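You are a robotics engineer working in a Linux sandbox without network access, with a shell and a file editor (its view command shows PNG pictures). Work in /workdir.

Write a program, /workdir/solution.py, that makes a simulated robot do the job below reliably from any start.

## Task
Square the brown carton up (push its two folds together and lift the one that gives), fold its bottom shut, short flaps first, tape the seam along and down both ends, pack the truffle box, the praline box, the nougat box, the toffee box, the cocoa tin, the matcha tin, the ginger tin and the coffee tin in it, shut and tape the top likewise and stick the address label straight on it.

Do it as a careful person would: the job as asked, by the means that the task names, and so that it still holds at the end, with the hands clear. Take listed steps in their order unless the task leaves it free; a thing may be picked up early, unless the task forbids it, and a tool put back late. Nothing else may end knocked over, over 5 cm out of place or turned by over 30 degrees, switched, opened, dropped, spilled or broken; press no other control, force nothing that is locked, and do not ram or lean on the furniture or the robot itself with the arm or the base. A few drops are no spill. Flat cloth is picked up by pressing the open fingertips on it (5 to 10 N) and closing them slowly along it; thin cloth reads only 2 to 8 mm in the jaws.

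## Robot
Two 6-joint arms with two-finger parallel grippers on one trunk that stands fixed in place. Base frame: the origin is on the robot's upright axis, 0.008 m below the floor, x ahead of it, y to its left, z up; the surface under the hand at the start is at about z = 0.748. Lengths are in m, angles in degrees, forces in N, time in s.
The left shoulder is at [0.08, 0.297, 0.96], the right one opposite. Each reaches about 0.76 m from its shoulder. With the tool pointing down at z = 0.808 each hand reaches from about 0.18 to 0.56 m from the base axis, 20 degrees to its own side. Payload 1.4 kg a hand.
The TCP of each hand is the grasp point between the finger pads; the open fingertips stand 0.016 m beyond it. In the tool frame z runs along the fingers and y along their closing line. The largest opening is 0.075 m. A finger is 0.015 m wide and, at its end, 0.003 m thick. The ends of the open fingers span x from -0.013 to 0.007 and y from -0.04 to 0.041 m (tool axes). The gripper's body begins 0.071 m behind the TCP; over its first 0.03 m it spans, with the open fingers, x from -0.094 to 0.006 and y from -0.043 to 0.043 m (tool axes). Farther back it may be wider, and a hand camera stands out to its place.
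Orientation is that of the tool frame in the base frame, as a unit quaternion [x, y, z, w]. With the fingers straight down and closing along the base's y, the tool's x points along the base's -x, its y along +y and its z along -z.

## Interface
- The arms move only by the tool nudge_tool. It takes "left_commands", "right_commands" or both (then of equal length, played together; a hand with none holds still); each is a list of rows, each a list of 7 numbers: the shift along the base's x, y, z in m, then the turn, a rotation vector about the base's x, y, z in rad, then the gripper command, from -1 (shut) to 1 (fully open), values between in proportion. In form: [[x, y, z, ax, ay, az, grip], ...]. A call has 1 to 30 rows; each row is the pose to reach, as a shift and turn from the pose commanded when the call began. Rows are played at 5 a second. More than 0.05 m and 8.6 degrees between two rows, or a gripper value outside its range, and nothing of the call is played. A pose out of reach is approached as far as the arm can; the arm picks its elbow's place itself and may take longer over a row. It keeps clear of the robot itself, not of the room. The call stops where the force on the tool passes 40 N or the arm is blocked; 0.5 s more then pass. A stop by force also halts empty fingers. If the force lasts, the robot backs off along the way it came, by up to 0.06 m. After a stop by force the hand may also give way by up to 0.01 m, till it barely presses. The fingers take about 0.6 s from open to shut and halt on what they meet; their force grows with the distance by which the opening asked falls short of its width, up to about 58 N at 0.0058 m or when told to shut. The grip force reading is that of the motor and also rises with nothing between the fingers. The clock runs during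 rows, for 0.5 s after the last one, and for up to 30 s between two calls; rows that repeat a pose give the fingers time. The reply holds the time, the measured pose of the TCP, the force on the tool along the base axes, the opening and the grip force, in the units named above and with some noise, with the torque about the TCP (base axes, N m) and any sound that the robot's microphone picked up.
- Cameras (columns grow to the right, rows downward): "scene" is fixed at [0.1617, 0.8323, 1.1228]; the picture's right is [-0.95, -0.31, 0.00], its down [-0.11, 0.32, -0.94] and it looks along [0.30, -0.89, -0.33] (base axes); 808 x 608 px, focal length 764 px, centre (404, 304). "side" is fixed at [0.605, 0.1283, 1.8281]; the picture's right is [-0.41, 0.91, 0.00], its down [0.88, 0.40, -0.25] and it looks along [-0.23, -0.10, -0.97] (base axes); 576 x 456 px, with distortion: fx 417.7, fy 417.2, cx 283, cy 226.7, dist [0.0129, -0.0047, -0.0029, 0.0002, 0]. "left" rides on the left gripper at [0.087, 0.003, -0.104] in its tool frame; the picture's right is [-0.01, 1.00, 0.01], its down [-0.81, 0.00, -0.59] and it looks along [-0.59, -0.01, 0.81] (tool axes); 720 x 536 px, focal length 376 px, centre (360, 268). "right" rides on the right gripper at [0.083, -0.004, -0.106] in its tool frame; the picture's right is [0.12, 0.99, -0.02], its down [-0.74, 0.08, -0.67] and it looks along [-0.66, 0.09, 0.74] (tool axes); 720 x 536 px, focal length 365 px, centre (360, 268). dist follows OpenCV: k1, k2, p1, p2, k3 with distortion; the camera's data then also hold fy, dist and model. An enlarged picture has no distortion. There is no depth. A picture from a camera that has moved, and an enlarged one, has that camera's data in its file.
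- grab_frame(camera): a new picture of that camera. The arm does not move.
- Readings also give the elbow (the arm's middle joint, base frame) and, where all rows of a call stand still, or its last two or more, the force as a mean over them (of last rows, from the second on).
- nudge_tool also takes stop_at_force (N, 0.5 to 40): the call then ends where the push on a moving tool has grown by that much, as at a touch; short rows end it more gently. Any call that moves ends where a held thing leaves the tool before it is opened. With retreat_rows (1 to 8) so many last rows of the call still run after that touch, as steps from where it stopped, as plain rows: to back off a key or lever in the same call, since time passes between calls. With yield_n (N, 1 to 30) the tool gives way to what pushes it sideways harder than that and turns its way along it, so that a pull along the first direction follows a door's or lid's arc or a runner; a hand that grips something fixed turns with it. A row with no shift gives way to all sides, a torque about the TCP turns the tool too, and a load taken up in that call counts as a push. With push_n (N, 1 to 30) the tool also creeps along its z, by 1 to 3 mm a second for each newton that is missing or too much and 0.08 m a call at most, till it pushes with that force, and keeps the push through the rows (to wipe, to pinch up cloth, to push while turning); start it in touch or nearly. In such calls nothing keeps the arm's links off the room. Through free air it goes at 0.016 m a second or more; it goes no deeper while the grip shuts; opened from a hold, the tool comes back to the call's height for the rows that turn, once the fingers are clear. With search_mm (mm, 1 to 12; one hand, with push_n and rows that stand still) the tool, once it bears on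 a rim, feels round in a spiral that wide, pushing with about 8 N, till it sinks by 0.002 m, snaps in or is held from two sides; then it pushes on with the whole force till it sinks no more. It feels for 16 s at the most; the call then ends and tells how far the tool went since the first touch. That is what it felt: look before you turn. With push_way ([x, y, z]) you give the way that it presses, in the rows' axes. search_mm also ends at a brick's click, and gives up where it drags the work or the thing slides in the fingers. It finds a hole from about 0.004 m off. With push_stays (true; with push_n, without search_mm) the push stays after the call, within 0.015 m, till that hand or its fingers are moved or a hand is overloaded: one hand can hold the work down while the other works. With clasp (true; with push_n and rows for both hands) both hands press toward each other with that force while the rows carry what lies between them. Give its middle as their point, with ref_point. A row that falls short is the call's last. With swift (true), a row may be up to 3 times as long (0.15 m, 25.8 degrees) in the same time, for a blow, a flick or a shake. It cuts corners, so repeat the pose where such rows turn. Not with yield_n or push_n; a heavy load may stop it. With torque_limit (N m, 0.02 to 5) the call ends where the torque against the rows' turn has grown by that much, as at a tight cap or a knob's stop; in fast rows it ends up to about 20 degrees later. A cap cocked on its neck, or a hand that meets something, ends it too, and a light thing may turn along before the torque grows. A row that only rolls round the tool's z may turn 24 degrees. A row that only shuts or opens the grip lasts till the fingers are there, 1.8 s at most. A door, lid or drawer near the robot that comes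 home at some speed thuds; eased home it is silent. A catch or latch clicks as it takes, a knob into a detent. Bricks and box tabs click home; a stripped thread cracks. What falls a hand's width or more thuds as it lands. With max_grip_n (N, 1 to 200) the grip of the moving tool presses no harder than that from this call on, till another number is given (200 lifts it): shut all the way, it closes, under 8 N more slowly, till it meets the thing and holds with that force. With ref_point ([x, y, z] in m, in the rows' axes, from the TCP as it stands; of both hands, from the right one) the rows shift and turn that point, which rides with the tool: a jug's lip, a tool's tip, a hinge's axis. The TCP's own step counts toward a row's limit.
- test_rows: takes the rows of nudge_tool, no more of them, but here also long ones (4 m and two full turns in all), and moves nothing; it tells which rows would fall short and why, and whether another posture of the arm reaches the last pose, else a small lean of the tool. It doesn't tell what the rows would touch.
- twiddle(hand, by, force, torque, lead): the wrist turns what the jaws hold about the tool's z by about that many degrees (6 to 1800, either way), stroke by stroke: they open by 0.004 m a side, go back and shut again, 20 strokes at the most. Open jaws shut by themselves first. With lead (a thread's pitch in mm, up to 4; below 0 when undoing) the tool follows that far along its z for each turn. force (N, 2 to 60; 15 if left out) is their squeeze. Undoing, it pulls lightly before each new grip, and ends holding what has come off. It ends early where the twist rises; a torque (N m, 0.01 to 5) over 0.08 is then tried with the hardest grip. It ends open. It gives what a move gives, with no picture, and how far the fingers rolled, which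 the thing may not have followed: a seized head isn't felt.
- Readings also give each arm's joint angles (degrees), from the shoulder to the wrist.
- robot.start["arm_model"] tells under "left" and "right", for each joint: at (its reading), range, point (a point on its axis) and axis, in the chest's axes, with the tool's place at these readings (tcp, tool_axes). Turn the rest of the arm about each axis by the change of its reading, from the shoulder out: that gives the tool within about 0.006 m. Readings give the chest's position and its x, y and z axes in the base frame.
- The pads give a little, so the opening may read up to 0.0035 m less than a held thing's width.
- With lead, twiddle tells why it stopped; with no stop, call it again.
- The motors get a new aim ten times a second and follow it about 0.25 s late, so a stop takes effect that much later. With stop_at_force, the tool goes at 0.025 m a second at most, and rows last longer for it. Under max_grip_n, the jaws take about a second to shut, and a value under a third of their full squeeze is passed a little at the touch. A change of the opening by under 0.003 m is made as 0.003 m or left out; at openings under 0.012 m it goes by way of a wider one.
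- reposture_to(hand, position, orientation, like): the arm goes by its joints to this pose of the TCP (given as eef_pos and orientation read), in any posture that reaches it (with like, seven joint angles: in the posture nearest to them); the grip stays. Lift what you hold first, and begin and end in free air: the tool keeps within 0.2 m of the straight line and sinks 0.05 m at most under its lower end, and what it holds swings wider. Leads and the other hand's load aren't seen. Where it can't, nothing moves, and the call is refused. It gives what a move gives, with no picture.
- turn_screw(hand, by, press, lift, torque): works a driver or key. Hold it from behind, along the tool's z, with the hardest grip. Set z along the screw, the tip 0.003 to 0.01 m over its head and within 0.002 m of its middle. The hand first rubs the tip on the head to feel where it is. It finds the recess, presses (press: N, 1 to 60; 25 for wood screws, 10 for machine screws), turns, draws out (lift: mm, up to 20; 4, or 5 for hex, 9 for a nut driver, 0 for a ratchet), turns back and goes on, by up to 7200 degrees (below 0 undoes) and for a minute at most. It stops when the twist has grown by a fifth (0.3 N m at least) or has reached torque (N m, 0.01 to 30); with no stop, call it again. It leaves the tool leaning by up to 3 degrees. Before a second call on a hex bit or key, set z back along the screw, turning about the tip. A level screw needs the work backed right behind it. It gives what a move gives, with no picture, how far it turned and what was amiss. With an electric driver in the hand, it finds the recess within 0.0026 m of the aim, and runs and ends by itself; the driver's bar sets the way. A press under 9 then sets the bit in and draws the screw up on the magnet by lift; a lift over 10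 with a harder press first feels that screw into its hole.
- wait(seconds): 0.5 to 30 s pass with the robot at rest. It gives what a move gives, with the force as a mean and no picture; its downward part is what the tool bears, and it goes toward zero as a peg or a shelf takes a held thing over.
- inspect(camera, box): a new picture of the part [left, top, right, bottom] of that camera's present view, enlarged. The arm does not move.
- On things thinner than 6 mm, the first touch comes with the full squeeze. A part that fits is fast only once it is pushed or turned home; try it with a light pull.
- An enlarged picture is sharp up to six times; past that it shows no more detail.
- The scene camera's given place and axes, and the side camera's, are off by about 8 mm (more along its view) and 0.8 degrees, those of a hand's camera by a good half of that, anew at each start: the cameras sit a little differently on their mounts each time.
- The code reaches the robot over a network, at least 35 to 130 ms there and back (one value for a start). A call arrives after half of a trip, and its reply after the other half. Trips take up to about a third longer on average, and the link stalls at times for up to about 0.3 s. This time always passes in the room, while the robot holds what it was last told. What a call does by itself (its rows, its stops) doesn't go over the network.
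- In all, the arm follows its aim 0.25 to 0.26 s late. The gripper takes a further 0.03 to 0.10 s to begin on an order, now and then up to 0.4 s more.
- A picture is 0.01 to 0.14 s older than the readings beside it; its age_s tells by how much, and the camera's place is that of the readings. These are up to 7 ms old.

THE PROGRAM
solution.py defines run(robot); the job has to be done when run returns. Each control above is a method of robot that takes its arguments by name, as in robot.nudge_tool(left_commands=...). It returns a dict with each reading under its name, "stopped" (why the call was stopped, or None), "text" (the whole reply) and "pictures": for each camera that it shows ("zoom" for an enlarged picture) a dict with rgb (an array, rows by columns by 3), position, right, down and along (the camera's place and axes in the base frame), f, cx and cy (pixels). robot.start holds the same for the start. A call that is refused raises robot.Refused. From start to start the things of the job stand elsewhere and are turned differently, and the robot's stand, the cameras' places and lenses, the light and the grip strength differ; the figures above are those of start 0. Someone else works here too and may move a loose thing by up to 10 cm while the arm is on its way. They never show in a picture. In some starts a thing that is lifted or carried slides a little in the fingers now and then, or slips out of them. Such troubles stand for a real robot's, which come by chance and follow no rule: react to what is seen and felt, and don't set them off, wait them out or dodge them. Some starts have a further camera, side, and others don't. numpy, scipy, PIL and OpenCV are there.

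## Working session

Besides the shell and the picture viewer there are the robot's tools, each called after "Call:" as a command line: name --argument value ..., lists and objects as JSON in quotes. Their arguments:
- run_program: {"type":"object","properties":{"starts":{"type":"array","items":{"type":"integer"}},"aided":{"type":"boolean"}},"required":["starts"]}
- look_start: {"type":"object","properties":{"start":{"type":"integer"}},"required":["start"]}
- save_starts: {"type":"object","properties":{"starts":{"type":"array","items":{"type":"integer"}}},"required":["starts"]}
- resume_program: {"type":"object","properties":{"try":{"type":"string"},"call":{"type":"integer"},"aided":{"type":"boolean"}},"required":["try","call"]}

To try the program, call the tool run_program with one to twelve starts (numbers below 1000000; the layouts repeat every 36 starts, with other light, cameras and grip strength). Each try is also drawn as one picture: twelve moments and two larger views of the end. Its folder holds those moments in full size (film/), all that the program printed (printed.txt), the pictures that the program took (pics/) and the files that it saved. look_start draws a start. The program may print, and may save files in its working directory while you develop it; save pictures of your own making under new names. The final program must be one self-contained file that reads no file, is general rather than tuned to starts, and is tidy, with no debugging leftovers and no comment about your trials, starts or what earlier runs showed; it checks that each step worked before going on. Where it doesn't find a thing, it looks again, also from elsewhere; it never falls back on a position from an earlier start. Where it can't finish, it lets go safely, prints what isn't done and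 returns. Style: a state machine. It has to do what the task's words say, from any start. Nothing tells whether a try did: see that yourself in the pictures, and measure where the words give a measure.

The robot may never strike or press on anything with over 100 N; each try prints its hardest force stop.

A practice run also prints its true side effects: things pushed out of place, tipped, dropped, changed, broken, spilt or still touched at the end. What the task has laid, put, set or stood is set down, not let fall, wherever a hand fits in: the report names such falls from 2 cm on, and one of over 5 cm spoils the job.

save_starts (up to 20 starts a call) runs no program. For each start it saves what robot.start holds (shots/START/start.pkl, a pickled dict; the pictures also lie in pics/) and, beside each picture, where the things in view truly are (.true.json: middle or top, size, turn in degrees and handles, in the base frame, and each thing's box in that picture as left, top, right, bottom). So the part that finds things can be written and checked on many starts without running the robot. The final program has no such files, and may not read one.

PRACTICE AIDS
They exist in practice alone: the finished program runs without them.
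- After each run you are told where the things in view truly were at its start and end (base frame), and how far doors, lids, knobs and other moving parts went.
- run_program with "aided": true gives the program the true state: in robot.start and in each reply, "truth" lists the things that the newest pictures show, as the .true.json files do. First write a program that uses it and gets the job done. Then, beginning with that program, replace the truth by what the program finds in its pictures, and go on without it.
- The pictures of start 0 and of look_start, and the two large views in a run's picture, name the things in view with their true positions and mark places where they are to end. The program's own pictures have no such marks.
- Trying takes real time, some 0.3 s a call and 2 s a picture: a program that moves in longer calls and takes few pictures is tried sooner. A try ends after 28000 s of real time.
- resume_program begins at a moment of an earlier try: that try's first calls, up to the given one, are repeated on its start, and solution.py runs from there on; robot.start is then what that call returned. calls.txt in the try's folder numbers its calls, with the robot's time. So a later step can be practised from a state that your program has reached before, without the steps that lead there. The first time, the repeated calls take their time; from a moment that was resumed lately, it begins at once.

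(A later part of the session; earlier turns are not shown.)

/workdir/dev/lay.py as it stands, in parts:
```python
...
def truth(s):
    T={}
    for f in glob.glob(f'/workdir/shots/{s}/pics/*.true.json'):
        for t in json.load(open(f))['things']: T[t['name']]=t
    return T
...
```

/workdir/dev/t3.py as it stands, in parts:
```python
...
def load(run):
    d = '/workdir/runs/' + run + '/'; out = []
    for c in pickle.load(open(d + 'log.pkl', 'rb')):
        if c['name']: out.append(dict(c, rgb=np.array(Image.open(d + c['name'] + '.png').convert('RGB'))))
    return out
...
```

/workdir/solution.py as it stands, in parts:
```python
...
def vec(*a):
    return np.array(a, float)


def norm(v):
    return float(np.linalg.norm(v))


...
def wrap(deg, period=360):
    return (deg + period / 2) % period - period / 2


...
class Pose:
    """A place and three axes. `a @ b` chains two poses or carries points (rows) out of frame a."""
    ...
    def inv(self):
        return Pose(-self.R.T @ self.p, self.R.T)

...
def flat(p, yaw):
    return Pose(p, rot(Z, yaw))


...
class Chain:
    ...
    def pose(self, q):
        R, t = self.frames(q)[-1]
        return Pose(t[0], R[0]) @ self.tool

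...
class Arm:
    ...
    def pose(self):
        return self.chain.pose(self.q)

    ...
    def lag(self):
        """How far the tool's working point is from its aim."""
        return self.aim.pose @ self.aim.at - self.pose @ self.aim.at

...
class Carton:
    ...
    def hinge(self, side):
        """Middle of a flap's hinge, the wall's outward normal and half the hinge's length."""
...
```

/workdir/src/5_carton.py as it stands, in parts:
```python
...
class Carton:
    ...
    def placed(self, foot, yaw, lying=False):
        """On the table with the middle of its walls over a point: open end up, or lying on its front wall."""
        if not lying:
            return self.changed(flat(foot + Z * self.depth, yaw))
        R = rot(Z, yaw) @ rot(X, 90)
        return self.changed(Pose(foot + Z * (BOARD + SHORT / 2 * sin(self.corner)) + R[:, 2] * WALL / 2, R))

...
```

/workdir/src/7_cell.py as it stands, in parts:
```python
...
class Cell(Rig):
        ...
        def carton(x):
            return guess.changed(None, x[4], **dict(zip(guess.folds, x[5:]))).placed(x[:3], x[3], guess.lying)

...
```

```bash
cd /workdir; grep -n "^def \|^class \|^    def \|^[A-Z_]* = \|^[A-Z_, ]* = " src/1_core.py src/3_see.py | cut -c5-170
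```

```text
1_core.py:10:X, Y, Z = np.eye(3)
1_core.py:15:def vec(*a):
1_core.py:19:def norm(v):
1_core.py:23:def unit(v):
1_core.py:27:def sin(deg):
1_core.py:31:def cos(deg):
1_core.py:35:def heading(deg):
1_core.py:39:def bearing(v):
1_core.py:43:def wrap(deg, period=360):
1_core.py:47:def expm(w):
1_core.py:51:def rot(axis, deg):
1_core.py:55:def rotvec(R):
1_core.py:59:def angle(A, B):
1_core.py:63:def frame(z, x):
1_core.py:70:class Pose:
1_core.py:73:    def __init__(self, p=(0, 0, 0), R=np.eye(3)):
1_core.py:76:    def __matmul__(self, other):
1_core.py:81:    def __add__(self, shift):
1_core.py:84:    def inv(self):
1_core.py:87:    def toward(self, other, s):
1_core.py:91:    def yaw(self):
1_core.py:94:    def back(self, d):
1_core.py:99:def twist(x):
1_core.py:103:def flat(p, yaw):
1_core.py:109:TIP = vec(-.003, 0, .016)
1_core.py:110:STIFFNESS = vec(80, 80, 80, 10, 10, 10)
1_core.py:113:def tip_at(point, R, tip=TIP):
1_core.py:117:def hand_balls(opening):
1_core.py:130:class Chain:
1_core.py:132:    USED = [0, 1, 3, 4, 5, 6]
1_core.py:133:    LEVEL = np.radians([0, 0, 90, 0, 90, 0])
1_core.py:135:    def __init__(self, model, chest):
1_core.py:156:    def frames(self, Q):
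1_core.py:160:            K = np.cross(np.eye(3), axis)
1_core.py:163:            R = R @ step
1_core.py:167:    def joints(self, q):
1_core.py:172:    def pose(self, q):
1_core.py:176:    def balls(self, Q, hand):
1_core.py:184:    def solve_all(self, P, R):
1_core.py:198:        Q = self.LEVEL + self.sign * np.column_stack([turn, lift, elbow, pitch - lift - elbow, yaw, roll])
1_core.py:202:    def solve(self, pose):
1_core.py:206:    def strain(self, q, forces):
1_core.py:214:class Block:
1_core.py:217:    def __init__(self, pose, half):
1_core.py:220:    def distance(self, points):
1_core.py:225:ROBOT = [Block(Pose(middle), half) for middle, half in (
1_core.py:230:def gap_between(a, b):
1_core.py:236:class Space:
1_core.py:239:    def __init__(self, chain, hand, blocks, other=None):
1_core.py:243:    def gaps(self, Q):
1_core.py:253:    def route(self, q0, q1, margin=.02):
1_core.py:259:            Q = np.linspace(a, b, int(np.abs(b - a).max() / .025) + 2)
1_core.py:289:def shortened(way, free, rng):
3_see.py:5:def chroma(rgb):
3_see.py:10:def sample(image, pixels):
3_see.py:15:class Colour:
3_see.py:18:    def __init__(self, hue=None, strength=(-1, 2), light=(-1, 9)):
3_see.py:21:    def likeness(self, rgb):
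3_see.py:32:BROWN, RED, AMBER = Colour((23, 47), (.22, .72)), Colour((-8, 16), (.55, 2)), Colour((24, 44), (.58, 2))
3_see.py:33:NAVY, DARK = Colour((195, 235), (.12, 2), (-1, .8)), Colour(light=(-1, .55))
3_see.py:34:WHITE, CREAM = Colour(None, (-1, .15), (1.1, 9)), Colour(None, (-1, .3), (1.1, 9))
3_see.py:37:class View:
3_see.py:39:    COARSE = 6
3_see.py:41:    def __init__(self, data, arms, arm=None):
3_see.py:54:    def balance(self):
3_see.py:64:    def cover(self, arms):
3_see.py:78:    def project(self, points, pose=None):
3_see.py:83:    def rays(self, pixels, pose=None):
3_see.py:87:    def shows(self, points, pixels):
3_see.py:93:    def colours(self, pixels):
3_see.py:99:CELL = .005
3_see.py:100:CELLS = np.moveaxis(np.mgrid[20:220, -180:160, :1][..., 0], 0, -1) * CELL
3_see.py:103:def votes(views, colour, height):
3_see.py:113:def seek(probes, yaws, allowed=True):
3_see.py:131:def oblong(x0, x1, y0, y1):
3_see.py:135:def disc(x, y, radius, n=20):
3_see.py:139:def line(a, b):
3_see.py:143:def border(outline):
3_see.py:148:def filled(outline):
3_see.py:156:class Solid:
3_see.py:159:    def __init__(self, pose, outline, low, high, colour=None, fluted=False):
3_see.py:166:    def faces(self):
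3_see.py:173:    def rim(self, eye):
3_see.py:180:    def met(self, eye, rays):
3_see.py:189:class Marks:
3_see.py:192:    def __init__(self, solids, view, pose, step):
3_see.py:222:    def points(self, corners):
3_see.py:225:    def offsets(self, reach):
3_see.py:249:class Fit:
3_see.py:252:    def __init__(self, shape, guess, doubt, views, reaches=(28, 18, 12, 8, 5, 4, 3), step=9, cameras=None):
```

```bash
cd /workdir; sed -n 37,97p src/3_see.py; sed -n 156,283p src/3_see.py; ls runs/058_start0 runs/058_start0/pics | head -30; head -5 runs/058_start0/calls.txt | cut -c1-150; tail -3 runs/058_start0/calls.txt | cut -c1-150; du -sh runs; df -h . | tail -1
```

```text
class View:
    """A picture, balanced on the grey table, and its camera (x right, y down, z along)."""
    COARSE = 6

    def __init__(self, data, arms, arm=None):
        rgb, self.f, self.centre = np.asarray(data['rgb'], np.uint8), data['f'], vec(data['cx'], data['cy']) - .5
        if data.get('dist') is not None:
            K, plain = (np.array([[self.f, 0, self.centre[0]], [0, fy, self.centre[1]], [0, 0, 1]]) for fy in (data['fy'], self.f))
            rgb = cv2.undistort(rgb, K, np.array(data['dist']), None, plain)
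        self.rgb, self.size = cv2.GaussianBlur(rgb, (0, 0), .7), vec(*rgb.shape[1::-1])
        self.given = self.pose = Pose(data['position'], frame(data['along'], vec(*data['right'])))
        self.arm, self.doubt = arm, np.repeat([.0015, .004], 3)
        if arm:
            self.read_q, self.mount = arm.read_q, arm.read_pose.inv() @ self.given
            self.pose = arm.camera(self.read_q, self.mount)
        self.gain, self.covered = self.balance(), self.cover(arms)

    def balance(self):
        few = self.rgb[::self.COARSE, ::self.COARSE].reshape(-1, 3).astype(np.float32)
        few = few[(few.max(1) < 250) & (few.max(1) > .5 * np.percentile(few.max(1), 85))]
        tints, grey, white = chroma(few), np.zeros(2), 170
        for width in (.25, .12, .06, .04):
            near = np.linalg.norm(tints - grey, axis=1) < width
            if near.sum() > 150:
                grey, white = np.median(tints[near], 0), np.median(few[near, 1])
        return (np.exp([-grey[0], 0, -grey[1]]) / white).astype(np.float32)

    def cover(self, arms):
        """A coarse picture of how far along each ray an arm is met."""
        pixels = np.stack(np.meshgrid(*(np.arange(0, n, self.COARSE) for n in self.size)), -1)
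        rays = self.rays(pixels).astype(np.float32)
        rays /= np.linalg.norm(rays, axis=2, keepdims=True)
        covered = np.full(rays.shape[:2], 9, np.float32)
        for arm in arms:
            centres, radii = arm.chain.balls(arm.q, hand_balls(arm.width))
            for centre, radius in zip(centres[0] - self.pose.p, radii + (.002 if arm is self.arm else .006)):
                far = norm(centre)
                if centre @ self.pose.R[:, 2] > .04 and far > radius:
                    np.minimum(covered, far, covered, where=rays @ centre.astype(np.float32) > math.sqrt(far ** 2 - radius ** 2))
        return covered

    def project(self, points, pose=None):
        pose = pose or self.pose
        q = (points - pose.p) @ pose.R
        return q[..., :2] / np.maximum(q[..., 2:], .002) * self.f + self.centre

    def rays(self, pixels, pose=None):
        flat_rays = (pixels - self.centre) / self.f
        return np.concatenate([flat_rays, np.ones_like(flat_rays[..., :1])], -1) @ (pose or self.pose).R.T

    def shows(self, points, pixels):
        """Which points lie in the picture with no arm before them."""
        inside = ((pixels >= 3) & (pixels <= self.size - 4)).all(-1)
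        column, row = np.moveaxis(np.rint(np.where(inside[..., None], pixels, 0) / self.COARSE - .1).astype(int), -1, 0)
        return inside & (self.covered[row, column] > np.linalg.norm(points - self.pose.p, axis=-1))

    def colours(self, pixels):
        return sample(self.rgb, pixels) * self.gain


# ---------------------------------------------------------------- seeking things on the table
class Solid:
    """A prism: a convex outline (anticlockwise in the pose's xy) between two heights. A fluted one has a cut edge on top."""

    def __init__(self, pose, outline, low, high, colour=None, fluted=False):
        self.n, self.colour, self.fluted = len(outline), colour, fluted
        corners = np.empty((2, self.n, 3))
        corners[..., :2], corners[0, :, 2], corners[1, :, 2] = outline, low, high
        self.corners, self.up = pose @ corners.reshape(-1, 3), pose.R[:, 2]

    @cached_property
    def faces(self):
        """Outward normals and offsets of the sides, then of the bottom and the top."""
        low = self.corners[:self.n]
        normals = np.cross(np.roll(low, -1, 0) - low, self.up)
        normals = np.vstack([normals / np.linalg.norm(normals, axis=1)[:, None], -self.up, self.up])
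        return normals, (normals * np.vstack([low, low[0], self.corners[self.n]])).sum(1)

    def rim(self, eye):
        """Pairs of corners between a face that the eye sees and one that it doesn't."""
        normals, offsets = self.faces
        seen, n = normals @ eye > offsets, self.n
        pairs = [(i, i + n) for i in range(n) if seen[i] != seen[i - 1]]
        return pairs + [(i + k * n, (i + 1) % n + k * n) for k in (0, 1) for i in range(n) if seen[i] != seen[n + k]]

    def met(self, eye, rays):
        """How far along each ray it is met (infinite for a miss)."""
        normals, offsets = self.faces
        slope = rays @ normals.T
        t = (offsets - normals @ eye) / np.where(np.abs(slope) < 1e-9, 1e-9, slope)
        enter, leave = np.where(slope < 0, t, 0).max(-1), np.where(slope < 0, np.inf, t).min(-1)
        return np.where(enter < leave, enter, np.inf)


class Marks:
    """Points on the outlines and cut edges of solids, as far as a camera sees them."""

    def __init__(self, solids, view, pose, step):
        self.solids, self.view = solids, view
        corners, first, lines = np.vstack([s.corners for s in solids]), 0, []
        for k, solid in enumerate(solids):
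            if solid.colour:
                lines += [(first + i, first + i, first + j, first + j, k, 0) for i, j in solid.rim(pose.p)]
            if solid.fluted and unit(pose.p - solid.corners[4]) @ solid.up > .2:
                lines.append((first + 4, first + 5, first + 6, first + 7, k, 1))
            first += len(solid.corners)
        lines = np.array(lines, int).reshape(-1, 6)
        p, q = corners[lines[:, :2]].mean(1), corners[lines[:, 2:4]].mean(1)
        length = np.linalg.norm(q - p, axis=1)
        counts = np.clip(length * view.f / np.linalg.norm((p + q) / 2 - pose.p, axis=1) / step + .5, 0, 40).astype(int)
        line = np.repeat(np.arange(len(lines)), counts)
        share = (np.arange(len(line)) - (np.cumsum(counts) - counts)[line] + .5) / counts[line]
        self.ends, self.weights = lines[line, :4], np.column_stack([1 - share, 1 - share, share, share]) / 2
        points, owners, fluted = self.points(corners), lines[line, 4], lines[line, 5] > 0
        pixels, depth = view.project(points, pose), (points - pose.p) @ pose.R[:, 2]
        along = view.project(points + ((q - p) / length[:, None])[line] * .001, pose) - pixels
        normals = along[:, ::-1] * (1, -1) / (np.linalg.norm(along, axis=1)[:, None] + 1e-9)
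        inward = view.project(np.array([s.corners.mean(0) for s in solids])[owners] * .02 + points * .98, pose)
        normals *= np.where(((pixels - inward) * normals).sum(1) < 0, -1, 1)[:, None]
        keep, rays = view.shows(points, pixels), view.rays(np.stack([pixels, pixels + normals * 1.2]), pose)
        for solid in solids:
            straight, beside = solid.met(pose.p, rays)
            alike = np.array([s.colour is solid.colour for s in solids])[owners]
            keep &= (straight > depth - .003) & (np.isinf(beside) | ~alike | fluted)
        self.ends, self.weights, self.pixels, self.normals, self.owners, self.fluted, self.depth = (
            k[keep] for k in (self.ends, self.weights, pixels, normals, owners, fluted, depth))

    def points(self, corners):
        return (corners[self.ends] * self.weights[..., None]).sum(1)

    def offsets(self, reach):
        """How far along each normal the picture has that edge, and how plainly (0 to 1)."""
        view, fluted, span = self.view, self.fluted, int(np.clip(reach / 2, 3, 8))
        steps = np.arange(-reach - span - 1, reach + span + 2)
        lines = self.pixels[:, None] + self.normals[:, None] * steps[:, None]
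        rgb, response = view.colours(lines), np.zeros(lines.shape[:2], np.float32)
        kernel = np.sign(np.arange(span, -span - 1, -1.))[None] / (2 * span)
        for colour in {self.solids[k].colour for k in set(self.owners[~fluted])}:
            mine = np.array([s.colour is colour for s in self.solids])[self.owners] & ~fluted
            response[mine] = cv2.filter2D(colour.likeness(rgb[mine]), -1, kernel) * 2 - .7
        if fluted.any():
            across = self.normals[fluted, None, None, ::-1] * (1, -1) * view.f / self.depth[fluted, None, None, None]
            band = view.colours(lines[fluted][:, :, None] + across * np.linspace(-.006, .006, 13)[:, None])
            light = band.max(-1)
            ripple = np.abs(np.diff(light, axis=2)).mean(2) / (light.mean(2) + .1) * (BROWN.likeness(band.mean(2)) > -.2)
            response[fluted] = np.tanh(cv2.GaussianBlur(ripple, (0, 1), 1.5) * 6) * 1.3 - .3
        i = (response - .3 * (steps / reach) ** 2 - 9 * (np.abs(steps) > reach)).argmax(1)
        rows, near = np.arange(len(i))[:, None], np.clip(i[:, None] + np.arange(-2, 3), 1, len(steps) - 2)
        slope = np.linalg.norm(np.diff(rgb, axis=1), axis=2)
        peak = np.where(fluted[:, None], response[rows, near], (slope[:, 1:] + slope[:, :-1])[rows, near - 1])
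        peak = (peak - peak.min(1)[:, None]) ** 2 + 1e-9
        return (steps[near] * peak).sum(1) / peak.sum(1), np.clip(response[rows[:, 0], i] * 1.5, 0, 1)


class Fit:
    """Adjusts a shape's numbers, and each camera within its doubt, until the shape's edges lie on the pictures'."""

    def __init__(self, shape, guess, doubt, views, reaches=(28, 18, 12, 8, 5, 4, 3), step=9, cameras=None):
        n, cameras = len(guess), cameras or (lambda x: [view.pose for view in views])
        start, doubt = np.r_[guess, np.zeros(6 * len(views))], np.concatenate([doubt] + [v.doubt for v in views])
        x = start.copy()
        for reach in reaches:
            solids, poses = shape(x[:n]), cameras(x[:n])
            corners = np.vstack([s.corners for s in solids])
            varied = [(np.vstack([s.corners for s in shape(y)]), cameras(y)) for y in x[:n] + np.diag(doubt[:n]) * .01]
            J, miss, trust, self.found = [np.zeros((0, len(x)))], [[]], [[]], []
            for k, view in enumerate(views):
                own = slice(n + 6 * k, n + 6 * k + 6)
                slip = twist(x[own])
                marks = Marks(solids, view, poses[k] @ slip, step)
                if not len(marks.pixels):
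                    continue
                offset, plain = marks.offsets(reach)
                points, rows = marks.points(corners), np.zeros((len(offset), len(x)))
                shifted = [view.project(marks.points(c), p[k] @ slip) for c, p in varied]
                shifted += [view.project(points, poses[k] @ twist(y)) for y in x[own] + np.diag(view.doubt) * .01]
                rows[:, np.r_[:n, own]] = (((np.array(shifted) - marks.pixels) * marks.normals).sum(2) * 100).T
                J, miss, trust = J + [rows], miss + [offset], trust + [plain]
                self.found.append((marks, offset, plain))
            J, miss, trust = np.vstack(J), np.concatenate(miss), np.concatenate(trust)
            change = np.zeros(len(x))
            for width in reach * np.array([1, .6, .4, .3, .25, .25]):
                weighed = J.T * (trust / (1 + ((miss - J @ change) / width) ** 2) ** 2 / (1 + width) ** 2 / 3)
                information = weighed @ J + np.eye(len(x))
                change = np.linalg.solve(information, weighed @ miss + (start - x) / doubt)
            x += change * doubt
        agree = trust * (np.abs(miss - J @ change) < 1.5)
        self.x, self.count, self.share = x[:n], float(agree.sum()), float(agree.sum() / max(len(agree), 1))
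        self.error = np.sqrt(np.diag(np.linalg.inv(information)))[:n] * doubt[:n]
runs/058_start0:
a.png
b.png
c.png
calls.txt
d20.png
d40.png
d6.png
e.png
f.png
film
film.png
free.pkl
g.png
h.png
i.png
j.png
log.pkl
over.pkl
pics
pressed.pkl
printed.txt
solution.py

runs/058_start0/pics:
013_right.json
013_right.png
014_scene.json
014_scene.png
015_side.json
1 3.2 s nudge_tool
2 3.3 s grab_frame
3 7.8 s nudge_tool
4 7.9 s grab_frame
5 8.3 s grab_frame
45 62.3 s nudge_tool
46 62.4 s inspect
47 62.7 s grab_frame
825M	runs
/dev/vda        252G  2.6G   79G   4% /
```

```bash
cd /workdir/dev; cat > /tmp/a.py <<'E'
import pickle
k=pickle.load(open('/workdir/runs/054_start0/cut.pkl','rb'))
for n,t in k['truth'].items():
    if 'flap' in n and 'front bottom' not in n: continue
    if 'tin' in n or 'box' in n and 'toffee' not in n: continue
    print({a:b for a,b in t.items() if a not in('box','boxes')})
print([n for n in k['truth']])
E
python3 /tmp/a.py | cut -c1-420; ls /workdir/runs/056_start0/pics | head -4; head -2 /workdir/runs/056_start0/calls.txt; tail -1 /workdir/runs/056_start0/calls.txt; sed -n 1,12p ../src/1_core.py
```

```text
{'name': 'brown carton', 'centre': [0.37, -0.175, 0.879], 'size': [0.23, 0.101, 0.004], 'yaw': -39.0, 'tilt': 90, 'foot_top_z': [0.829, 0.93]}
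{'name': 'toffee box', 'centre': [0.51, 0.197, 0.766], 'size': [0.046, 0.046, 0.036], 'yaw': -107.0, 'tilt': 0, 'foot_top_z': [0.748, 0.784]}
{'name': 'address label', 'centre': [0.366, -0.559, 0.823], 'size': [0.065, 0.1, 0.0], 'yaw': -68.0, 'tilt': 0, 'foot_top_z': [0.822, 0.824]}
{'name': 'brown carton left wall', 'centre': [0.326, -0.03, 0.879], 'moves': 'turns', 'axis': [0.0, 0.0, 1.0], 'pivot': [0.383, 0.027, 0.879], 'now': 88.2, 'shut_open': [90.0, 0.0]}
{'name': 'brown carton right wall', 'centre': [0.501, -0.186, 0.879], 'moves': 'turns', 'axis': [0.0, 0.0, 1.0], 'pivot': [0.444, -0.243, 0.879], 'now': 88.3, 'shut_open': [90.0, 0.0]}
{'name': 'brown carton inside', 'top': [0.421, -0.112, 0.924], 'size': [0.218, 0.148], 'yaw': -39.0}
{'name': 'brown carton front bottom flap', 'centre': [0.395, -0.144, 0.93], 'handles': [[0.386, -0.095, 0.929]], 'moves': 'turns', 'axis': [-0.78, 0.63, 0.0], 'pivot': [0.37, -0.175, 0.93], 'now': 90.3, 'shut_open': [90.0, 0.0]}
{'name': 'brown carton back wall', 'centre': [0.476, -0.051, 0.879], 'moves': 'turns', 'axis': [0.0, 0.0, 1.0], 'pivot': [0.564, -0.124, 0.879], 'now': 91.8, 'shut_open': [90.0, 0.0]}
{'name': 'label feeder', 'centre': [0.396, -0.546, 0.785], 'size': [0.12, 0.118, 0.075], 'yaw': -68.0, 'tilt': 0, 'foot_top_z': [0.748, 0.823]}
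{'name': 'red tape gun', 'centre': [0.267, 0.027, 1.003], 'size': [0.307, 0.125, 0.058], 'yaw': -41.0, 'tilt': 90, 'foot_top_z': [0.841, 1.166], 'handles': [[0.217, 0.07, 1.072]]}
{'name': 'carton leaflet', 'centre': [0.735, -0.18, 0.88], 'size': [0.42, 0.193, 0.265], 'yaw': -92.0, 'tilt': 0, 'foot_top_z': [0.748, 1.013]}
['brown carton', 'truffle box', 'praline box', 'nougat box', 'toffee box', 'cocoa tin', 'matcha tin', 'ginger tin', 'coffee tin', 'address label', 'brown carton left wall', 'brown carton right wall', 'brown carton left bottom flap', 'brown carton right bottom flap', 'brown carton left top flap', 'brown carton right top flap', 'brown carton inside', 'brown carton back bottom flap', 'brown carton front bottom flap', 'b
432_side.json
432_side.png
440_scene.json
440_scene.png
1 2.4 s nudge_tool
2 4.0 s nudge_tool
410 561.1 s grab_frame
import math
from collections import Counter
from functools import cache, cached_property
from itertools import product

import numpy as np
import cv2
from scipy.spatial.transform import Rotation

X, Y, Z = np.eye(3)
```

```bash
cd /workdir; cat > dev/spy.py <<'E'


# ================================================================ development layer
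import glob, io, os, pickle, time, traceback
np.set_printoptions(precision=3, suppress=True, linewidth=170)


def dumps(x):
    class P(pickle.Pickler):
        def persistent_id(s, o):
            if isinstance(o, type) and globals().get(o.__name__) is o and o.__name__ != 'Counter':
                return o.__name__
            if isinstance(o, Colour):
                return next((k for k in ('BROWN', 'RED', 'AMBER', 'NAVY', 'DARK', 'WHITE', 'CREAM') if globals()[k] is o), None)
    f = io.BytesIO(); P(f, 4).dump(x); return f.getvalue()


def load(path):
    class U(pickle.Unpickler):
        def persistent_load(s, k): return globals()[k]
    return U(open(path, 'rb')).load()


def mm(v): return '(' + ','.join('%.0f' % (k * 1e3) for k in v) + ')'


class Spy(Job):
    LOUD = ()

    def __init__(s, robot):
        s.n, s.truth, s.G, s.t, s.cpu = 0, {}, Pose(), 0, time.process_time()
        s.note(robot.start)
        super().__init__(robot)

    def note(s, r):
        s.t = r.get('time', s.t)
        s.truth.update({t['name']: dict(t, n=s.n) for t in r.get('truth') or []})

    def call(s, name, **k):
        s.n += 1
        r = super().call(name, **k); s.note(r)
        if name == 'nudge_tool':
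            extra = [l for l in r['text'].split('\n') if not (l.startswith(('left_', 'right_', 'chest', 'time')) or 'joints allow' in l)]
            who = [f.name for f in traceback.extract_stack()[:-1] if f.name not in ('play', 'go', 'call', 'follow')][-3:]
            line = '#%d %.0fs %s ' % (s.n, s.t, '.'.join(who)) + ' '.join(
                '%s%s e%s F%s w%.1f' % (a.name[0], mm(a.pose @ a.aim.at), mm(-a.lag()), mm(a.force / 1e3), a.width * 1e3)
                for a in s.arms if a.name + '_commands' in k) + ' | ' + s.carton_truth() + (' !! %s %s' % (r['stopped'], extra) if extra or r['stopped'] else '')
            open('trace.txt', 'a').write(line + '\n')
            if r['stopped'] or any('rip' not in e for e in extra): print('  !!', s.n, '.'.join(who), r['stopped'], [e[:90] for e in extra])
            open('truths.pkl', 'ab').write(pickle.dumps((s.n, s.truth, [(a.q, a.width, a.force) for a in s.arms])))
        return r

    def true_carton(s):
        T, c = s.truth, s.carton
        if c is None or 'brown carton back wall' not in T: return None
        middle = s.G @ ((vec(*T['brown carton']['centre']) + T['brown carton back wall']['centre']) / 2)
        flaps = [t for k, t in T.items() if k.endswith('flap')]
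        yaw = c.pose.yaw + wrap(T['brown carton']['yaw'] + s.G.yaw - c.pose.yaw, 180)
        c = c.placed(vec(*middle[:2], s.table.z), yaw, c.lying)
        near = {k: min(flaps, key=lambda t: norm(s.G @ vec(*t['pivot']) - c.hinge(k)[0].p)) for k in c.folds}
        return middle, yaw, T['brown carton']['tilt'], T['brown carton left wall']['now'], {k: t['now'] for k, t in near.items()}, near

    def carton_truth(s):
        try:
            middle, yaw, tilt, corner, folds, _ = s.true_carton()
            return 'T%s y%.0f t%.0f c%.0f f%s' % (mm(middle - Z * s.table.z), yaw, tilt, corner, '/'.join('%.0f' % f for f in folds.values()))
        except Exception:
            return ''

    def look(s, arm=None):
        view = super().look(arm); view.name = '%d%s' % (s.n, arm.name[0] if arm else 's')
        d = dict(view.__dict__, rgb=cv2.imencode('.png', view.rgb, [cv2.IMWRITE_PNG_COMPRESSION, 1])[1], arm=arm and arm.name)
        os.makedirs('v', exist_ok=True); open('v/%s.pkl' % view.name, 'wb').write(dumps((d, s.truth)))
        return view

    def calibrate(s):
        views = super().calibrate()
        t = s.truth.get('brown carton')
        if t:
            s.G = flat(s.carton.foot, s.carton.pose.yaw) @ flat((vec(*t['centre']) + s.truth['brown carton back wall']['centre']) / 2 * (1, 1, 0) + Z * t['foot_top_z'][0], t['yaw']).inv()
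            print('gauge', mm(s.G @ s.carton.foot - s.carton.foot), '%.1f' % s.G.yaw)
        return views

    def true_pose(s, thing):
        t = s.truth.get({'tape gun': 'red tape gun', 'label feeder': 'address label'}.get(thing.name, thing.name))
        return t and flat(s.G @ vec(*t['centre']), t.get('yaw', 0) + s.G.yaw + 90 * (thing is s.feeder))

    def compare(s, thing, limit=0):
        t = s.true_pose(thing)
        if t and thing.pose:
            d, a = (thing.pose.p - t.p)[:2], 0 if isinstance(thing, Tin) else wrap(thing.pose.yaw - t.yaw, 90 if isinstance(thing, Box) else 360)
            if norm(d) > limit or abs(a) > limit * 1e3: print('  #%d %s off %s %.0f' % (s.n, thing.name, mm(d), a))

    def find(s, thing, views):
        r = super().find(thing, views)
        s.compare(thing, .008) if r else print('  not found', thing.name)
        return r

    def confirm(s, thing, arm):
        try: return super().confirm(thing, arm)
        finally: s.compare(thing, .004)

    def fit_carton(s, views, guess):
        share, c = super().fit_carton(views, guess)
        open('fits.pkl', 'ab').write(dumps(([v.name for v in views], guess, s.table.z, s.G, s.truth, s.state)))
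        s.fitted = max(getattr(s, 'fitted', (0, 0, 0)), (s.n, share, c), key=lambda k: k[:2])
        return share, c

    def seen(s, tag):
        _, share, c = s.fitted
        print('  #%d %s %.2f %s y%.0f %s c%.0f f%s | %s' % (s.n, tag, share, mm(c.middle - Z * s.table.z), c.pose.yaw, 'LY' if c.lying else 'UP', c.corner,
                                                          '/'.join('%.0f' % f for f in c.folds.values()), s.carton_truth()))

    def see_carton(s, *others):
        try: return super().see_carton(*others)
        finally: s.seen('see')

    def confirm_carton(s, *a):
        try: return super().confirm_carton(*a)
        except Trouble:
            s.seen('CONF'); raise

    def choose_place(s, packing):
        super().choose_place(packing); print('  place', mm(s.place.foot), '%.0f' % s.place.pose.yaw)

    def step(s):
        was = s.state
        super().step()
        robot, s.robot = s.robot, None
        open('s%d.pkl' % s.n, 'wb').write(dumps(s)); s.robot = robot
        open('index.txt', 'a').write('%d %.2f %.4f %.4f\n' % (s.n, s.t, *s.left.read_pose.p[:2]))
        print('= %s -> %s #%d %.0fs cpu%.0f' % (was, s.state, s.n, s.t, time.process_time() - s.cpu), flush=True)
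        if UNTIL(s): s.state = None


def resumed(robot):
    r = robot.start
    for path in sorted(glob.glob('/workdir/runs/*/index.txt'), reverse=True):
        for l in open(path):
            n, t, x, y = map(float, l.split())
            if abs(t - r['time']) < 25 and abs(x - r['left_eef_pos'][0]) + abs(y - r['left_eef_pos'][1]) < .0015 and n == RESUME:
                job = load(os.path.dirname(path) + '/s%d.pkl' % n); job.robot, job.cpu = robot, time.process_time(); job.note(r)
                print('resumed', path[14:-10], n)
                return job
    raise Exception('no state')


def run(robot):
    job = resumed(robot) if robot.start['time'] > 1 else Spy(robot)
    HOOK(job)
    job.run()


def HOOK(job): pass
def UNTIL(job): return False
RESUME = 0
E
cat > src/mk.sh <<'E'
#!/bin/sh
# mk.sh            -> clean final program
# mk.sh 'python'   -> with the development layer and these extra lines
cd /workdir; cat src/[0-9]*.py > solution.py
if [ $# -gt 0 ]; then cat dev/spy.py >> solution.py; printf '%s\n' "$@" >> solution.py; fi
python3 -m py_compile solution.py
E
chmod +x src/mk.sh; ls src/[0-9]*.py; src/mk.sh "def UNTIL(job): return job.state=='tape' or sum(job.failures.values())>2"
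python3 - <<'E'
import pickle
L=pickle.load(open('/workdir/dev/layouts.pkl','rb'))
for n,l in L.items(): print(n,[round(float(x),2) for x in l['carton']],[round(float(x),2) for x in l['gun'][0][:2]],round(l['gun'][1]),[round(float(x),2) for x in l['table'][0][:2]],l['table'][1],[round(float(x),2) for x in l['card'][0][:2]])
E
```

```text
src/1_core.py
src/2_rig.py
src/3_see.py
src/4_things.py
src/5_carton.py
src/6_plans.py
src/7_cell.py
src/8_moving.py
src/90_work.py
src/91_job.py
1 [0.45, 0.04, 0.74, -77.01] [0.5, -0.34] -4 [0.29, 0.57] 1.0 [0.79, -0.05]
2 [0.45, 0.13, 0.73, -82.6] [0.48, -0.26] -35 [0.37, 0.66] -5.0 [0.8, 0.03]
4 [0.3, 0.09, 0.75, -83.57] [0.49, -0.31] 40 [0.15, 0.57] 3.0000000000000004 [0.69, -0.06]
7 [0.38, 0.0, 0.74, -93.91] [0.43, -0.36] -16 [0.23, 0.52] 0.0 [0.71, -0.15]
9 [0.41, -0.06, 0.75, -87.77] [0.32, -0.41] -20 [0.24, 0.49] -6.000000000000001 [0.67, -0.12]
10 [0.45, 0.06, 0.75, -105.92] [0.45, -0.29] -29 [0.32, 0.58] -4.0 [0.77, 0.02]
11 [0.44, 0.04, 0.74, -58.13] [0.61, -0.3] 5 [0.26, 0.58] 5.0 [0.78, 0.0]
13 [0.47, 0.02, 0.74, -72.59] [0.55, -0.32] 22 [0.27, 0.56] 6.000000000000001 [0.76, -0.11]
14 [0.37, -0.04, 0.74, -95.17] [0.49, -0.39] -18 [0.24, 0.49] -3.0000000000000004 [0.69, -0.15]
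15 [0.49, 0.03, 0.73, -79.46] [0.59, -0.31] 36 [0.28, 0.54] 6.000000000000001 [0.81, -0.12]
16 [0.52, 0.12, 0.73, -88.63] [0.48, -0.23] 3 [0.24, 0.65] 1.0 [0.73, 0.11]
17 [0.41, 0.17, 0.75, -92.75] [0.58, -0.16] 20 [0.2, 0.69] 6.000000000000001 [0.75, 0.16]
```

Call:
run_program --starts '[0,1]' --aided true

```text
start 0: the program ran to its end; ended at 177 s after 140 calls; force stops 0; side effects: none; picture: runs/060_start0/film.png
truly, at the start (base frame, m): brown carton middle [0.387, 0.045, 0.749], turned -89.0 degrees; truffle box middle [0.423, 0.257, 0.766], turned -152.0 degrees; brown carton inside top [0.343, 0.044, 0.831], turned -89.0 degrees; praline box middle [0.328, 0.382, 0.766], turned 79.0 degrees; nougat box middle [0.602, 0.26, 0.766], turned 83.0 degrees; toffee box middle [0.51, 0.197, 0.766], turned -107.0 degrees; cocoa tin middle [0.322, 0.272, 0.766], turned 84.0 degrees; matcha tin middle [0.476, 0.336, 0.766], turned -6.0 degrees; ginger tin middle [0.392, 0.38, 0.766], turned 173.0 degrees; coffee tin middle [0.311, 0.206, 0.766], turned 79.0 degrees; address label middle [0.366, -0.559, 0.823], turned -68.0 degrees; brown carton back bottom flap middle [0.3, -0.117, 0.759], turned to 0.0 degrees (shut 90.0, open 0.0); brown carton front bottom flap middle [0.296, 0.043, 0.749], turned to 0.0 degrees (shut 90.0, open 0.0); brown carton left bottom flap middle [0.299, 0.078, 0.756], turned to 0.0 degrees (shut 90.0, open 0.0); brown carton back wall middle [0.391, -0.115, 0.759], turned to 178.0 degrees (shut 90.0, open 0.0); brown carton left wall middle [0.387, 0.08, 0.756], turned to 2.0 degrees (shut 90.0, open 0.0)
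truly, at the end (base frame, m): brown carton middle [0.363, -0.15, 0.749], turned -90.0 degrees; truffle box middle [0.423, 0.257, 0.766], turned -152.0 degrees; brown carton inside top [0.318, -0.151, 0.831], turned -90.0 degrees; praline box middle [0.328, 0.382, 0.766], turned 79.0 degrees; nougat box middle [0.602, 0.26, 0.766], turned 83.0 degrees; toffee box middle [0.51, 0.201, 0.766], turned -106.0 degrees; cocoa tin middle [0.322, 0.272, 0.766], turned 84.0 degrees; matcha tin middle [0.476, 0.336, 0.766], turned -6.0 degrees; ginger tin middle [0.392, 0.38, 0.766], turned 173.0 degrees; coffee tin middle [0.311, 0.206, 0.766], turned 79.0 degrees; address label middle [0.366, -0.559, 0.823], turned -68.0 degrees; brown carton back bottom flap middle [0.273, -0.261, 0.869], turned to 0.1 degrees (shut 90.0, open 0.0); brown carton back wall middle [0.364, -0.26, 0.869], turned to 133.7 degrees (shut 90.0, open 0.0); brown carton back top flap middle [0.455, -0.26, 0.869], turned to 0.0 degrees (shut 90.0, open 0.0); brown carton right bottom flap middle [0.277, -0.322, 0.808], turned to 0.0 degrees (shut 90.0, open 0.0); brown carton right top flap middle [0.452, -0.321, 0.808], turned to 0.0 degrees (shut 90.0, open 0.0)
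truly, parts that move: brown carton back bottom flap turns from 90 (shut) to 0 (open) degrees: 0 at the start, 0 to 0.1 on the way, 0.1 at the end; brown carton front bottom flap turns from 90 (shut) to 0 (open) degrees: 0 at the start, 0 to 0 on the way, 0 at the end; brown carton left bottom flap turns from 90 (shut) to 0 (open) degrees: 0 at the start, 0 to 0 on the way, 0 at the end; brown carton back wall turns from 90 (shut) to 0 (open) degrees: 178 at the start, 60 to 178 on the way, 133.7 at the end; brown carton left wall turns from 90 (shut) to 0 (open) degrees: 2 at the start, 2 to 120 on the way, 46.3 at the end; brown carton back top flap turns from 90 (shut) to 0 (open) degrees: 0 at the start, 0 to 0 on the way, 0 at the end; brown carton right wall turns from 90 (shut) to 0 (open) degrees: 2 at the start, 2 to 120 on the way, 46.3 at the end; brown carton right bottom flap turns from 90 (shut) to 0 (open) degrees: -0 at the start, -0 to -0 on the way, 0 at the end
gauge (-2,-2,-0) -0.0
  place (380,-120,748) -60
= survey -> square #43 41s cpu16
  #47 see 0.85 (386,-37,6) y-89 LY c2 f0/-0/-0/-1 | T(387,-37,6) y-89 t0 c2 f-0/0/0/0
= square -> square #63 91s cpu17
  #67 see 0.74 (388,-17,71) y-89 LY c59 f-1/-1/0/-1 | T(388,-17,71) y-89 t0 c58 f-0/0/0/0
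square: the folds did not give
  #89 see 0.77 (387,-73,70) y-89 LY c57 f-2/1/0/-1 | T(388,-75,70) y-88 t0 c56 f0/0/0/0
= square -> square #89 119s cpu19
  #93 see 0.68 (387,-74,70) y-89 LY c56 f0/2/-0/-2 | T(388,-75,70) y-88 t0 c56 f0/0/0/0
square: the folds did not give
  #114 see 0.85 (380,-151,64) y-91 LY c50 f0/0/-2/-2 | T(382,-154,64) y-91 t0 c56 f0/0/0/0
= square -> square #114 146s cpu21
  #118 see 0.83 (382,-153,64) y-91 LY c50 f0/1/-3/-2 | T(382,-154,64) y-91 t0 c56 f0/0/0/0
square: the folds did not give
  #140 see 0.88 (361,-207,61) y-90 LY c47 f0/0/-4/-2 | T(361,-207,61) y-90 t0 c46 f0/0/0/0
= square -> square #140 176s cpu22
Not done: squaring the carton, folding its bottom, taping its bottom, packing the goods, folding its top, taping its top, putting the tape gun back, sticking the label on

start 1: the program ran to its end; ended at 206 s after 163 calls; force stops 0; side effects: none; picture: runs/060_start1/film.png
truly, at the start (base frame, m): brown carton middle [0.449, 0.033, 0.741], turned -77.0 degrees; truffle box middle [0.644, 0.073, 0.757], turned 122.0 degrees; brown carton inside top [0.406, 0.023, 0.823], turned -77.0 degrees; praline box middle [0.416, 0.324, 0.757], turned 47.0 degrees; nougat box middle [0.547, 0.418, 0.757], turned -84.0 degrees; toffee box middle [0.671, 0.206, 0.757], turned -5.0 degrees; cocoa tin middle [0.755, 0.239, 0.758], turned -164.0 degrees; matcha tin middle [0.541, 0.311, 0.758], turned -94.0 degrees; ginger tin middle [0.357, 0.407, 0.758], turned -153.0 degrees; coffee tin middle [0.512, 0.193, 0.758], turned 143.0 degrees; address label middle [0.443, -0.511, 0.814], turned -115.0 degrees; label feeder middle [0.473, -0.525, 0.777], turned -115.0 degrees; red tape gun middle [0.495, -0.345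, 0.768], turned -4.0 degrees; brown carton right bottom flap middle [0.407, -0.177, 0.744], turned to -0.0 degrees (shut 90.0, open 0.0); brown carton back bottom flap middle [0.395, -0.143, 0.751], turned to 0.0 degrees (shut 90.0, open 0.0); brown carton left wall middle [0.442, 0.067, 0.748], turned to 2.0 degrees (shut 90.0, open 0.0)
truly, at the end (base frame, m): brown carton middle [0.456, -0.189, 0.741], turned -92.0 degrees; truffle box middle [0.644, 0.073, 0.757], turned 122.0 degrees; brown carton inside top [0.411, -0.187, 0.823], turned -92.0 degrees; praline box middle [0.416, 0.324, 0.757], turned 47.0 degrees; nougat box middle [0.547, 0.418, 0.757], turned -84.0 degrees; toffee box middle [0.671, 0.206, 0.757], turned -5.0 degrees; cocoa tin middle [0.755, 0.239, 0.758], turned -164.0 degrees; matcha tin middle [0.541, 0.311, 0.758], turned -94.0 degrees; ginger tin middle [0.357, 0.407, 0.758], turned -153.0 degrees; coffee tin middle [0.512, 0.193, 0.758], turned 143.0 degrees; address label middle [0.443, -0.511, 0.814], turned -115.0 degrees; brown carton back bottom flap middle [0.361, -0.293, 0.863], turned to 0.0 degrees (shut 90.0, open 0.0); brown carton back wall middle [0.452, -0.297, 0.863], turned to 132.5 degrees (shut 90.0, open 0.0); brown carton right bottom flap middle [0.362, -0.356, 0.801], turned to 0.0 degrees (shut 90.0, open 0.0); brown carton left bottom flap middle [0.37, -0.123, 0.803], turned to 0.0 degrees (shut 90.0, open 0.0); brown carton back top flap middle [0.543, -0.3, 0.863], turned to 0.0 degrees (shut 90.0, open 0.0)
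truly, parts that move: brown carton right bottom flap turns from 90 (shut) to 0 (open) degrees: -0 at the start, -0 to -0 on the way, 0 at the end; brown carton back bottom flap turns from 90 (shut) to 0 (open) degrees: 0 at the start, 0 to 0 on the way, 0 at the end; brown carton left wall turns from 90 (shut) to 0 (open) degrees: 2 at the start, 2 to 119.6 on the way, 47.5 at the end; brown carton front bottom flap turns from 90 (shut) to 0 (open) degrees: 0 at the start, 0 to 0 on the way, 0 at the end; brown carton back wall turns from 90 (shut) to 0 (open) degrees: 178 at the start, 60.4 to 178 on the way, 132.5 at the end; brown carton left bottom flap turns from 90 (shut) to 0 (open) degrees: 0 at the start, 0 to 0 on the way, 0 at the end; brown carton left top flap turns from 90 (shut) to 0 (open) degrees: 0 at the start, 0 to 1.2 on the way, 1.2 at the end; brown carton front top flap turns from 90 (shut) to 0 (open) degrees: 0 at the start, 0 to 0 on the way, 0 at the end
gauge (0,1,3) -0.1
  place (440,-120,742) -60
= survey -> square #43 36s cpu16
  #47 see 0.85 (467,-43,6) y-77 LY c2 f-0/2/-1/1 | T(467,-44,7) y-77 t0 c2 f-0/0/0/0
= square -> square #63 81s cpu22
  #67 see 0.88 (467,-43,6) y-77 LY c2 f-0/3/-2/1 | T(467,-44,7) y-77 t0 c2 f-0/0/0/0
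square: the folds did not give
  #90 see 0.91 (478,-74,6) y-77 LY c2 f-0/3/-3/-0 | T(480,-75,7) y-77 t0 c2 f0/0/0/0
= square -> square #90 116s cpu24
  #94 see 0.93 (479,-74,6) y-77 LY c2 f-0/2/-2/-0 | T(480,-75,7) y-77 t0 c2 f0/0/0/0
= square -> square #112 151s cpu26
  #116 see 0.76 (480,-54,71) y-77 LY c57 f1/0/-2/2 | T(479,-56,71) y-77 t0 c57 f0/0/0/0
square: the folds did not give
  #138 see 0.83 (476,-133,67) y-85 LY c52 f1/-0/0/2 | T(477,-136,67) y-85 t0 c56 f0/0/0/0
= square -> square #138 179s cpu28
  #142 see 0.73 (476,-136,67) y-85 LY c52 f-1/1/0/1 | T(477,-136,67) y-85 t0 c52 f0/0/0/0
square: the folds did not give
  #163 see 0.89 (453,-243,62) y-92 LY c47 f-1/-0/1/0 | T(454,-242,63) y-92 t0 c48 f0/0/0/0
= square -> square #163 206s cpu32
Not done: squaring the carton, folding its bottom, taping its bottom, packing the goods, folding its top, taping its top, putting the tape gun back, sticking the label on
```

```bash
cd /workdir; grep -v "calibrate\|overview" runs/060_start0/trace.txt | sed -n 2,26p | sed 's/ f[-0-9/]*//; s/step.square.//; s/square.//' | cut -c1-200; echo; grep -v "calibrate\|overview" runs/060_start1/trace.txt | sed -n 2,13p | sed 's/ f[-0-9/]*//; s/step.square.//; s/square.//' | cut -c1-200
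```

```text
#48 62s open_up.approach.travel l(383,169,773) e(54,41,-198) F(1,-0,1) w0.0 r(392,-247,779) e(63,-54,-192) F(1,0,2) w0.0 | T(387,-37,6) y-89 t0 c2
#49 63s open_up.approach.settle l(382,172,769) e(-0,0,-1) F(-1,-1,1) w0.0 r(389,-246,777) e(-1,-0,-1) F(0,-0,1) w0.0 | T(387,-37,6) y-89 t0 c2
#53 66s open_up l(379,178,745) e(-3,6,-25) F(-1,1,7) w0.0 r(387,-248,745) e(-3,-2,-32) F(-2,-0,6) w0.0 | T(387,-37,6) y-89 t0 c2
#54 67s open_up l(379,178,745) e(-3,4,1) F(-4,0,1) w0.0 r(384,-247,748) e(-6,1,4) F(-0,-0,-1) w0.0 | T(387,-37,6) y-89 t0 c2
#55 68s open_up.settle l(383,175,745) e(0,1,-1) F(-1,1,0) w0.0 r(391,-247,754) e(1,1,2) F(2,0,-1) w0.0 | T(387,-37,6) y-89 t0 c2
#56 69s open_up.settle l(382,174,745) e(0,-0,-1) F(-1,0,0) w0.0 r(390,-248,754) e(-0,0,1) F(2,-1,-0) w0.0 | T(387,-37,6) y-89 t0 c2
#57 70s open_up.settle l(383,174,745) e(1,-0,-1) F(2,1,1) w0.0 r(389,-247,754) e(-1,1,1) F(-1,0,-0) w0.0 | T(387,-37,6) y-89 t0 c2
#58 74s open_up l(383,154,748) e(1,-20,2) F(-0,14,-1) w0.0 r(391,-224,792) e(1,24,39) F(0,-14,0) w0.0 | T(389,-35,24) y-88 t0 c15
#59 77s open_up l(385,161,746) e(2,-1,0) F(-0,2,0) w0.0 r(390,-187,861) e(0,43,72) F(-1,-4,-0) w0.0 | T(387,-13,59) y-89 t1 c42
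#60 84s open_up l(387,173,789) e(4,9,43) F(-2,2,1) w0.0 r(394,-23,898) e(5,166,37) F(-0,-0,8) w0.0 | T(386,67,78) y-89 t0 c110
#61 85s open_up l(387,172,790) e(4,8,-5) F(-1,1,-0) w0.0 r(398,-11,887) e(12,31,26) F(-0,2,9) w0.0 | T(386,69,72) y-88 t0 c120
#62 90s open_up r(390,-176,886) e(4,-140,38) F(-0,1,1) w0.0 | T(388,-16,71) y-89 t0 c59
#63 91s open_up l(381,189,805) e(-1,26,10) F(-2,-2,-0) w0.0 r(388,-177,928) e(-0,2,49) F(-3,-1,-1) w0.0 | T(388,-17,71) y-89 t0 c58
#64 93s see_carton.see_carton.travel l(345,109,1001) e(-37,-79,189) F(1,0,-1) w74.9 r(330,-170,968) e(-59,9,38) F(1,-1,0) w74.9 | T(388,-17,71) y-89 t0 c58
#68 97s open_up.approach.travel l(388,155,774) e(41,46,-230) F(2,-1,-0) w0.0 r(389,-185,907) e(62,-18,-64) F(-1,0,-1) w0.0 | T(388,-17,71) y-89 t0 c58
#69 98s open_up.approach.settle l(384,157,770) e(-1,1,-1) F(1,0,0) w0.0 r(392,-188,905) e(2,-1,-0) F(5,0,2) w0.0 | T(388,-17,71) y-89 t0 c58
#70 99s open_up.approach.settle r(390,-187,904) e(0,-0,-2) F(2,-0,0) w0.0 | T(388,-17,71) y-89 t0 c58
#71 100s open_up.approach.settle r(389,-188,904) e(-1,-1,-1) F(-0,0,-1) w0.0 | T(388,-17,71) y-89 t0 c58
#75 102s open_up l(383,158,749) e(-2,1,-21) F(0,-0,0) w0.0 r(390,-188,889) e(-0,-1,-17) F(0,0,1) w0.0 | T(388,-17,71) y-89 t0 c58
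#76 103s open_up.settle l(383,159,748) e(-2,1,-2) F(-2,-1,0) w0.0 r(390,-190,884) e(-0,-1,-1) F(0,0,-0) w0.0 | T(388,-17,71) y-89 t0 c58
#77 104s open_up.settle l(386,158,749) e(1,-0,-0) F(-2,0,0) w0.0 r(388,-189,882) e(-2,-0,-2) F(-2,1,-0) w0.0 | T(388,-17,71) y-89 t0 c58
#78 105s open_up.settle l(386,158,749) e(1,-0,-0) F(1,0,-0) w0.0 r(390,-189,884) e(0,0,-1) F(-2,0,-1) w0.0 | T(388,-17,71) y-89 t0 c58
#79 107s open_up l(381,90,779) e(-4,-68,29) F(-0,1,0) w0.0 r(385,-112,915) e(-5,77,30) F(0,-1,1) w0.0 | T(388,-48,74) y-88 t3 c102
#80 109s open_up l(385,130,757) e(-0,-17,8) F(-4,-1,1) w0.0 r(386,-146,910) e(-4,31,25) F(-1,-0,7) w0.0 | T(386,-40,83) y-88 t0 c86
#81 110s open_up l(387,155,751) e(1,9,2) F(4,-2,-3) w0.0 r(386,-182,903) e(-4,-5,18) F(-0,-1,7) w0.0 | T(387,-59,79) y-88 t0 c72

#48 60s approach.move.travel r(440,-354,819) e(50,-162,-147) F(2,1,1) w45.0 | T(467,-44,7) y-77 t0 c2
#49 60s take.approach.settle r(438,-357,812) e(-1,-1,-1) F(1,0,0) w45.0 | T(467,-44,7) y-77 t0 c2
#50 61s take.approach.settle r(437,-356,811) e(-1,-0,-3) F(-2,0,-1) w45.0 | T(467,-44,7) y-77 t0 c2
#51 62s take.approach.settle r(439,-356,812) e(0,0,-1) F(-1,1,-0) w45.0 | T(467,-44,7) y-77 t0 c2
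#53 64s turn_gun.take_gun.take r(441,-358,755) e(3,-3,-58) F(-3,0,2) w45.0 | T(467,-44,7) y-77 t0 c2
#54 65s take_gun.take.settle r(440,-358,753) e(0,-0,0) F(1,-0,0) w45.0 | T(467,-44,7) y-77 t0 c2
#55 68s take_gun.take.jaws r(439,-357,752) e(-1,0,-1) F(-2,-0,0) w21.7 | T(467,-44,7) y-77 t0 c2
#56 69s turn_gun.take_gun.take r(439,-357,807) e(-2,0,54) F(1,-0,-5) w21.7 | T(467,-44,7) y-77 t0 c2
#57 74s approach.move.travel r(310,-724,804) e(-130,-366,-9) F(2,-4,-4) w21.7 | T(467,-44,7) y-77 t0 c2
#58 75s lower.approach.settle r(309,-723,798) e(-1,-0,-1) F(-0,1,-6) w21.7 | T(467,-44,7) y-77 t0 c2
#59 76s lay_gun.put_down.lower r(310,-725,761) e(0,-2,-38) F(2,-3,-4) w21.7 | T(467,-44,7) y-77 t0 c2
#60 77s put_down.lower.settle r(309,-723,760) e(-1,0,-1) F(-0,2,-3) w21.7 | T(467,-44,7) y-77 t0 c2
```

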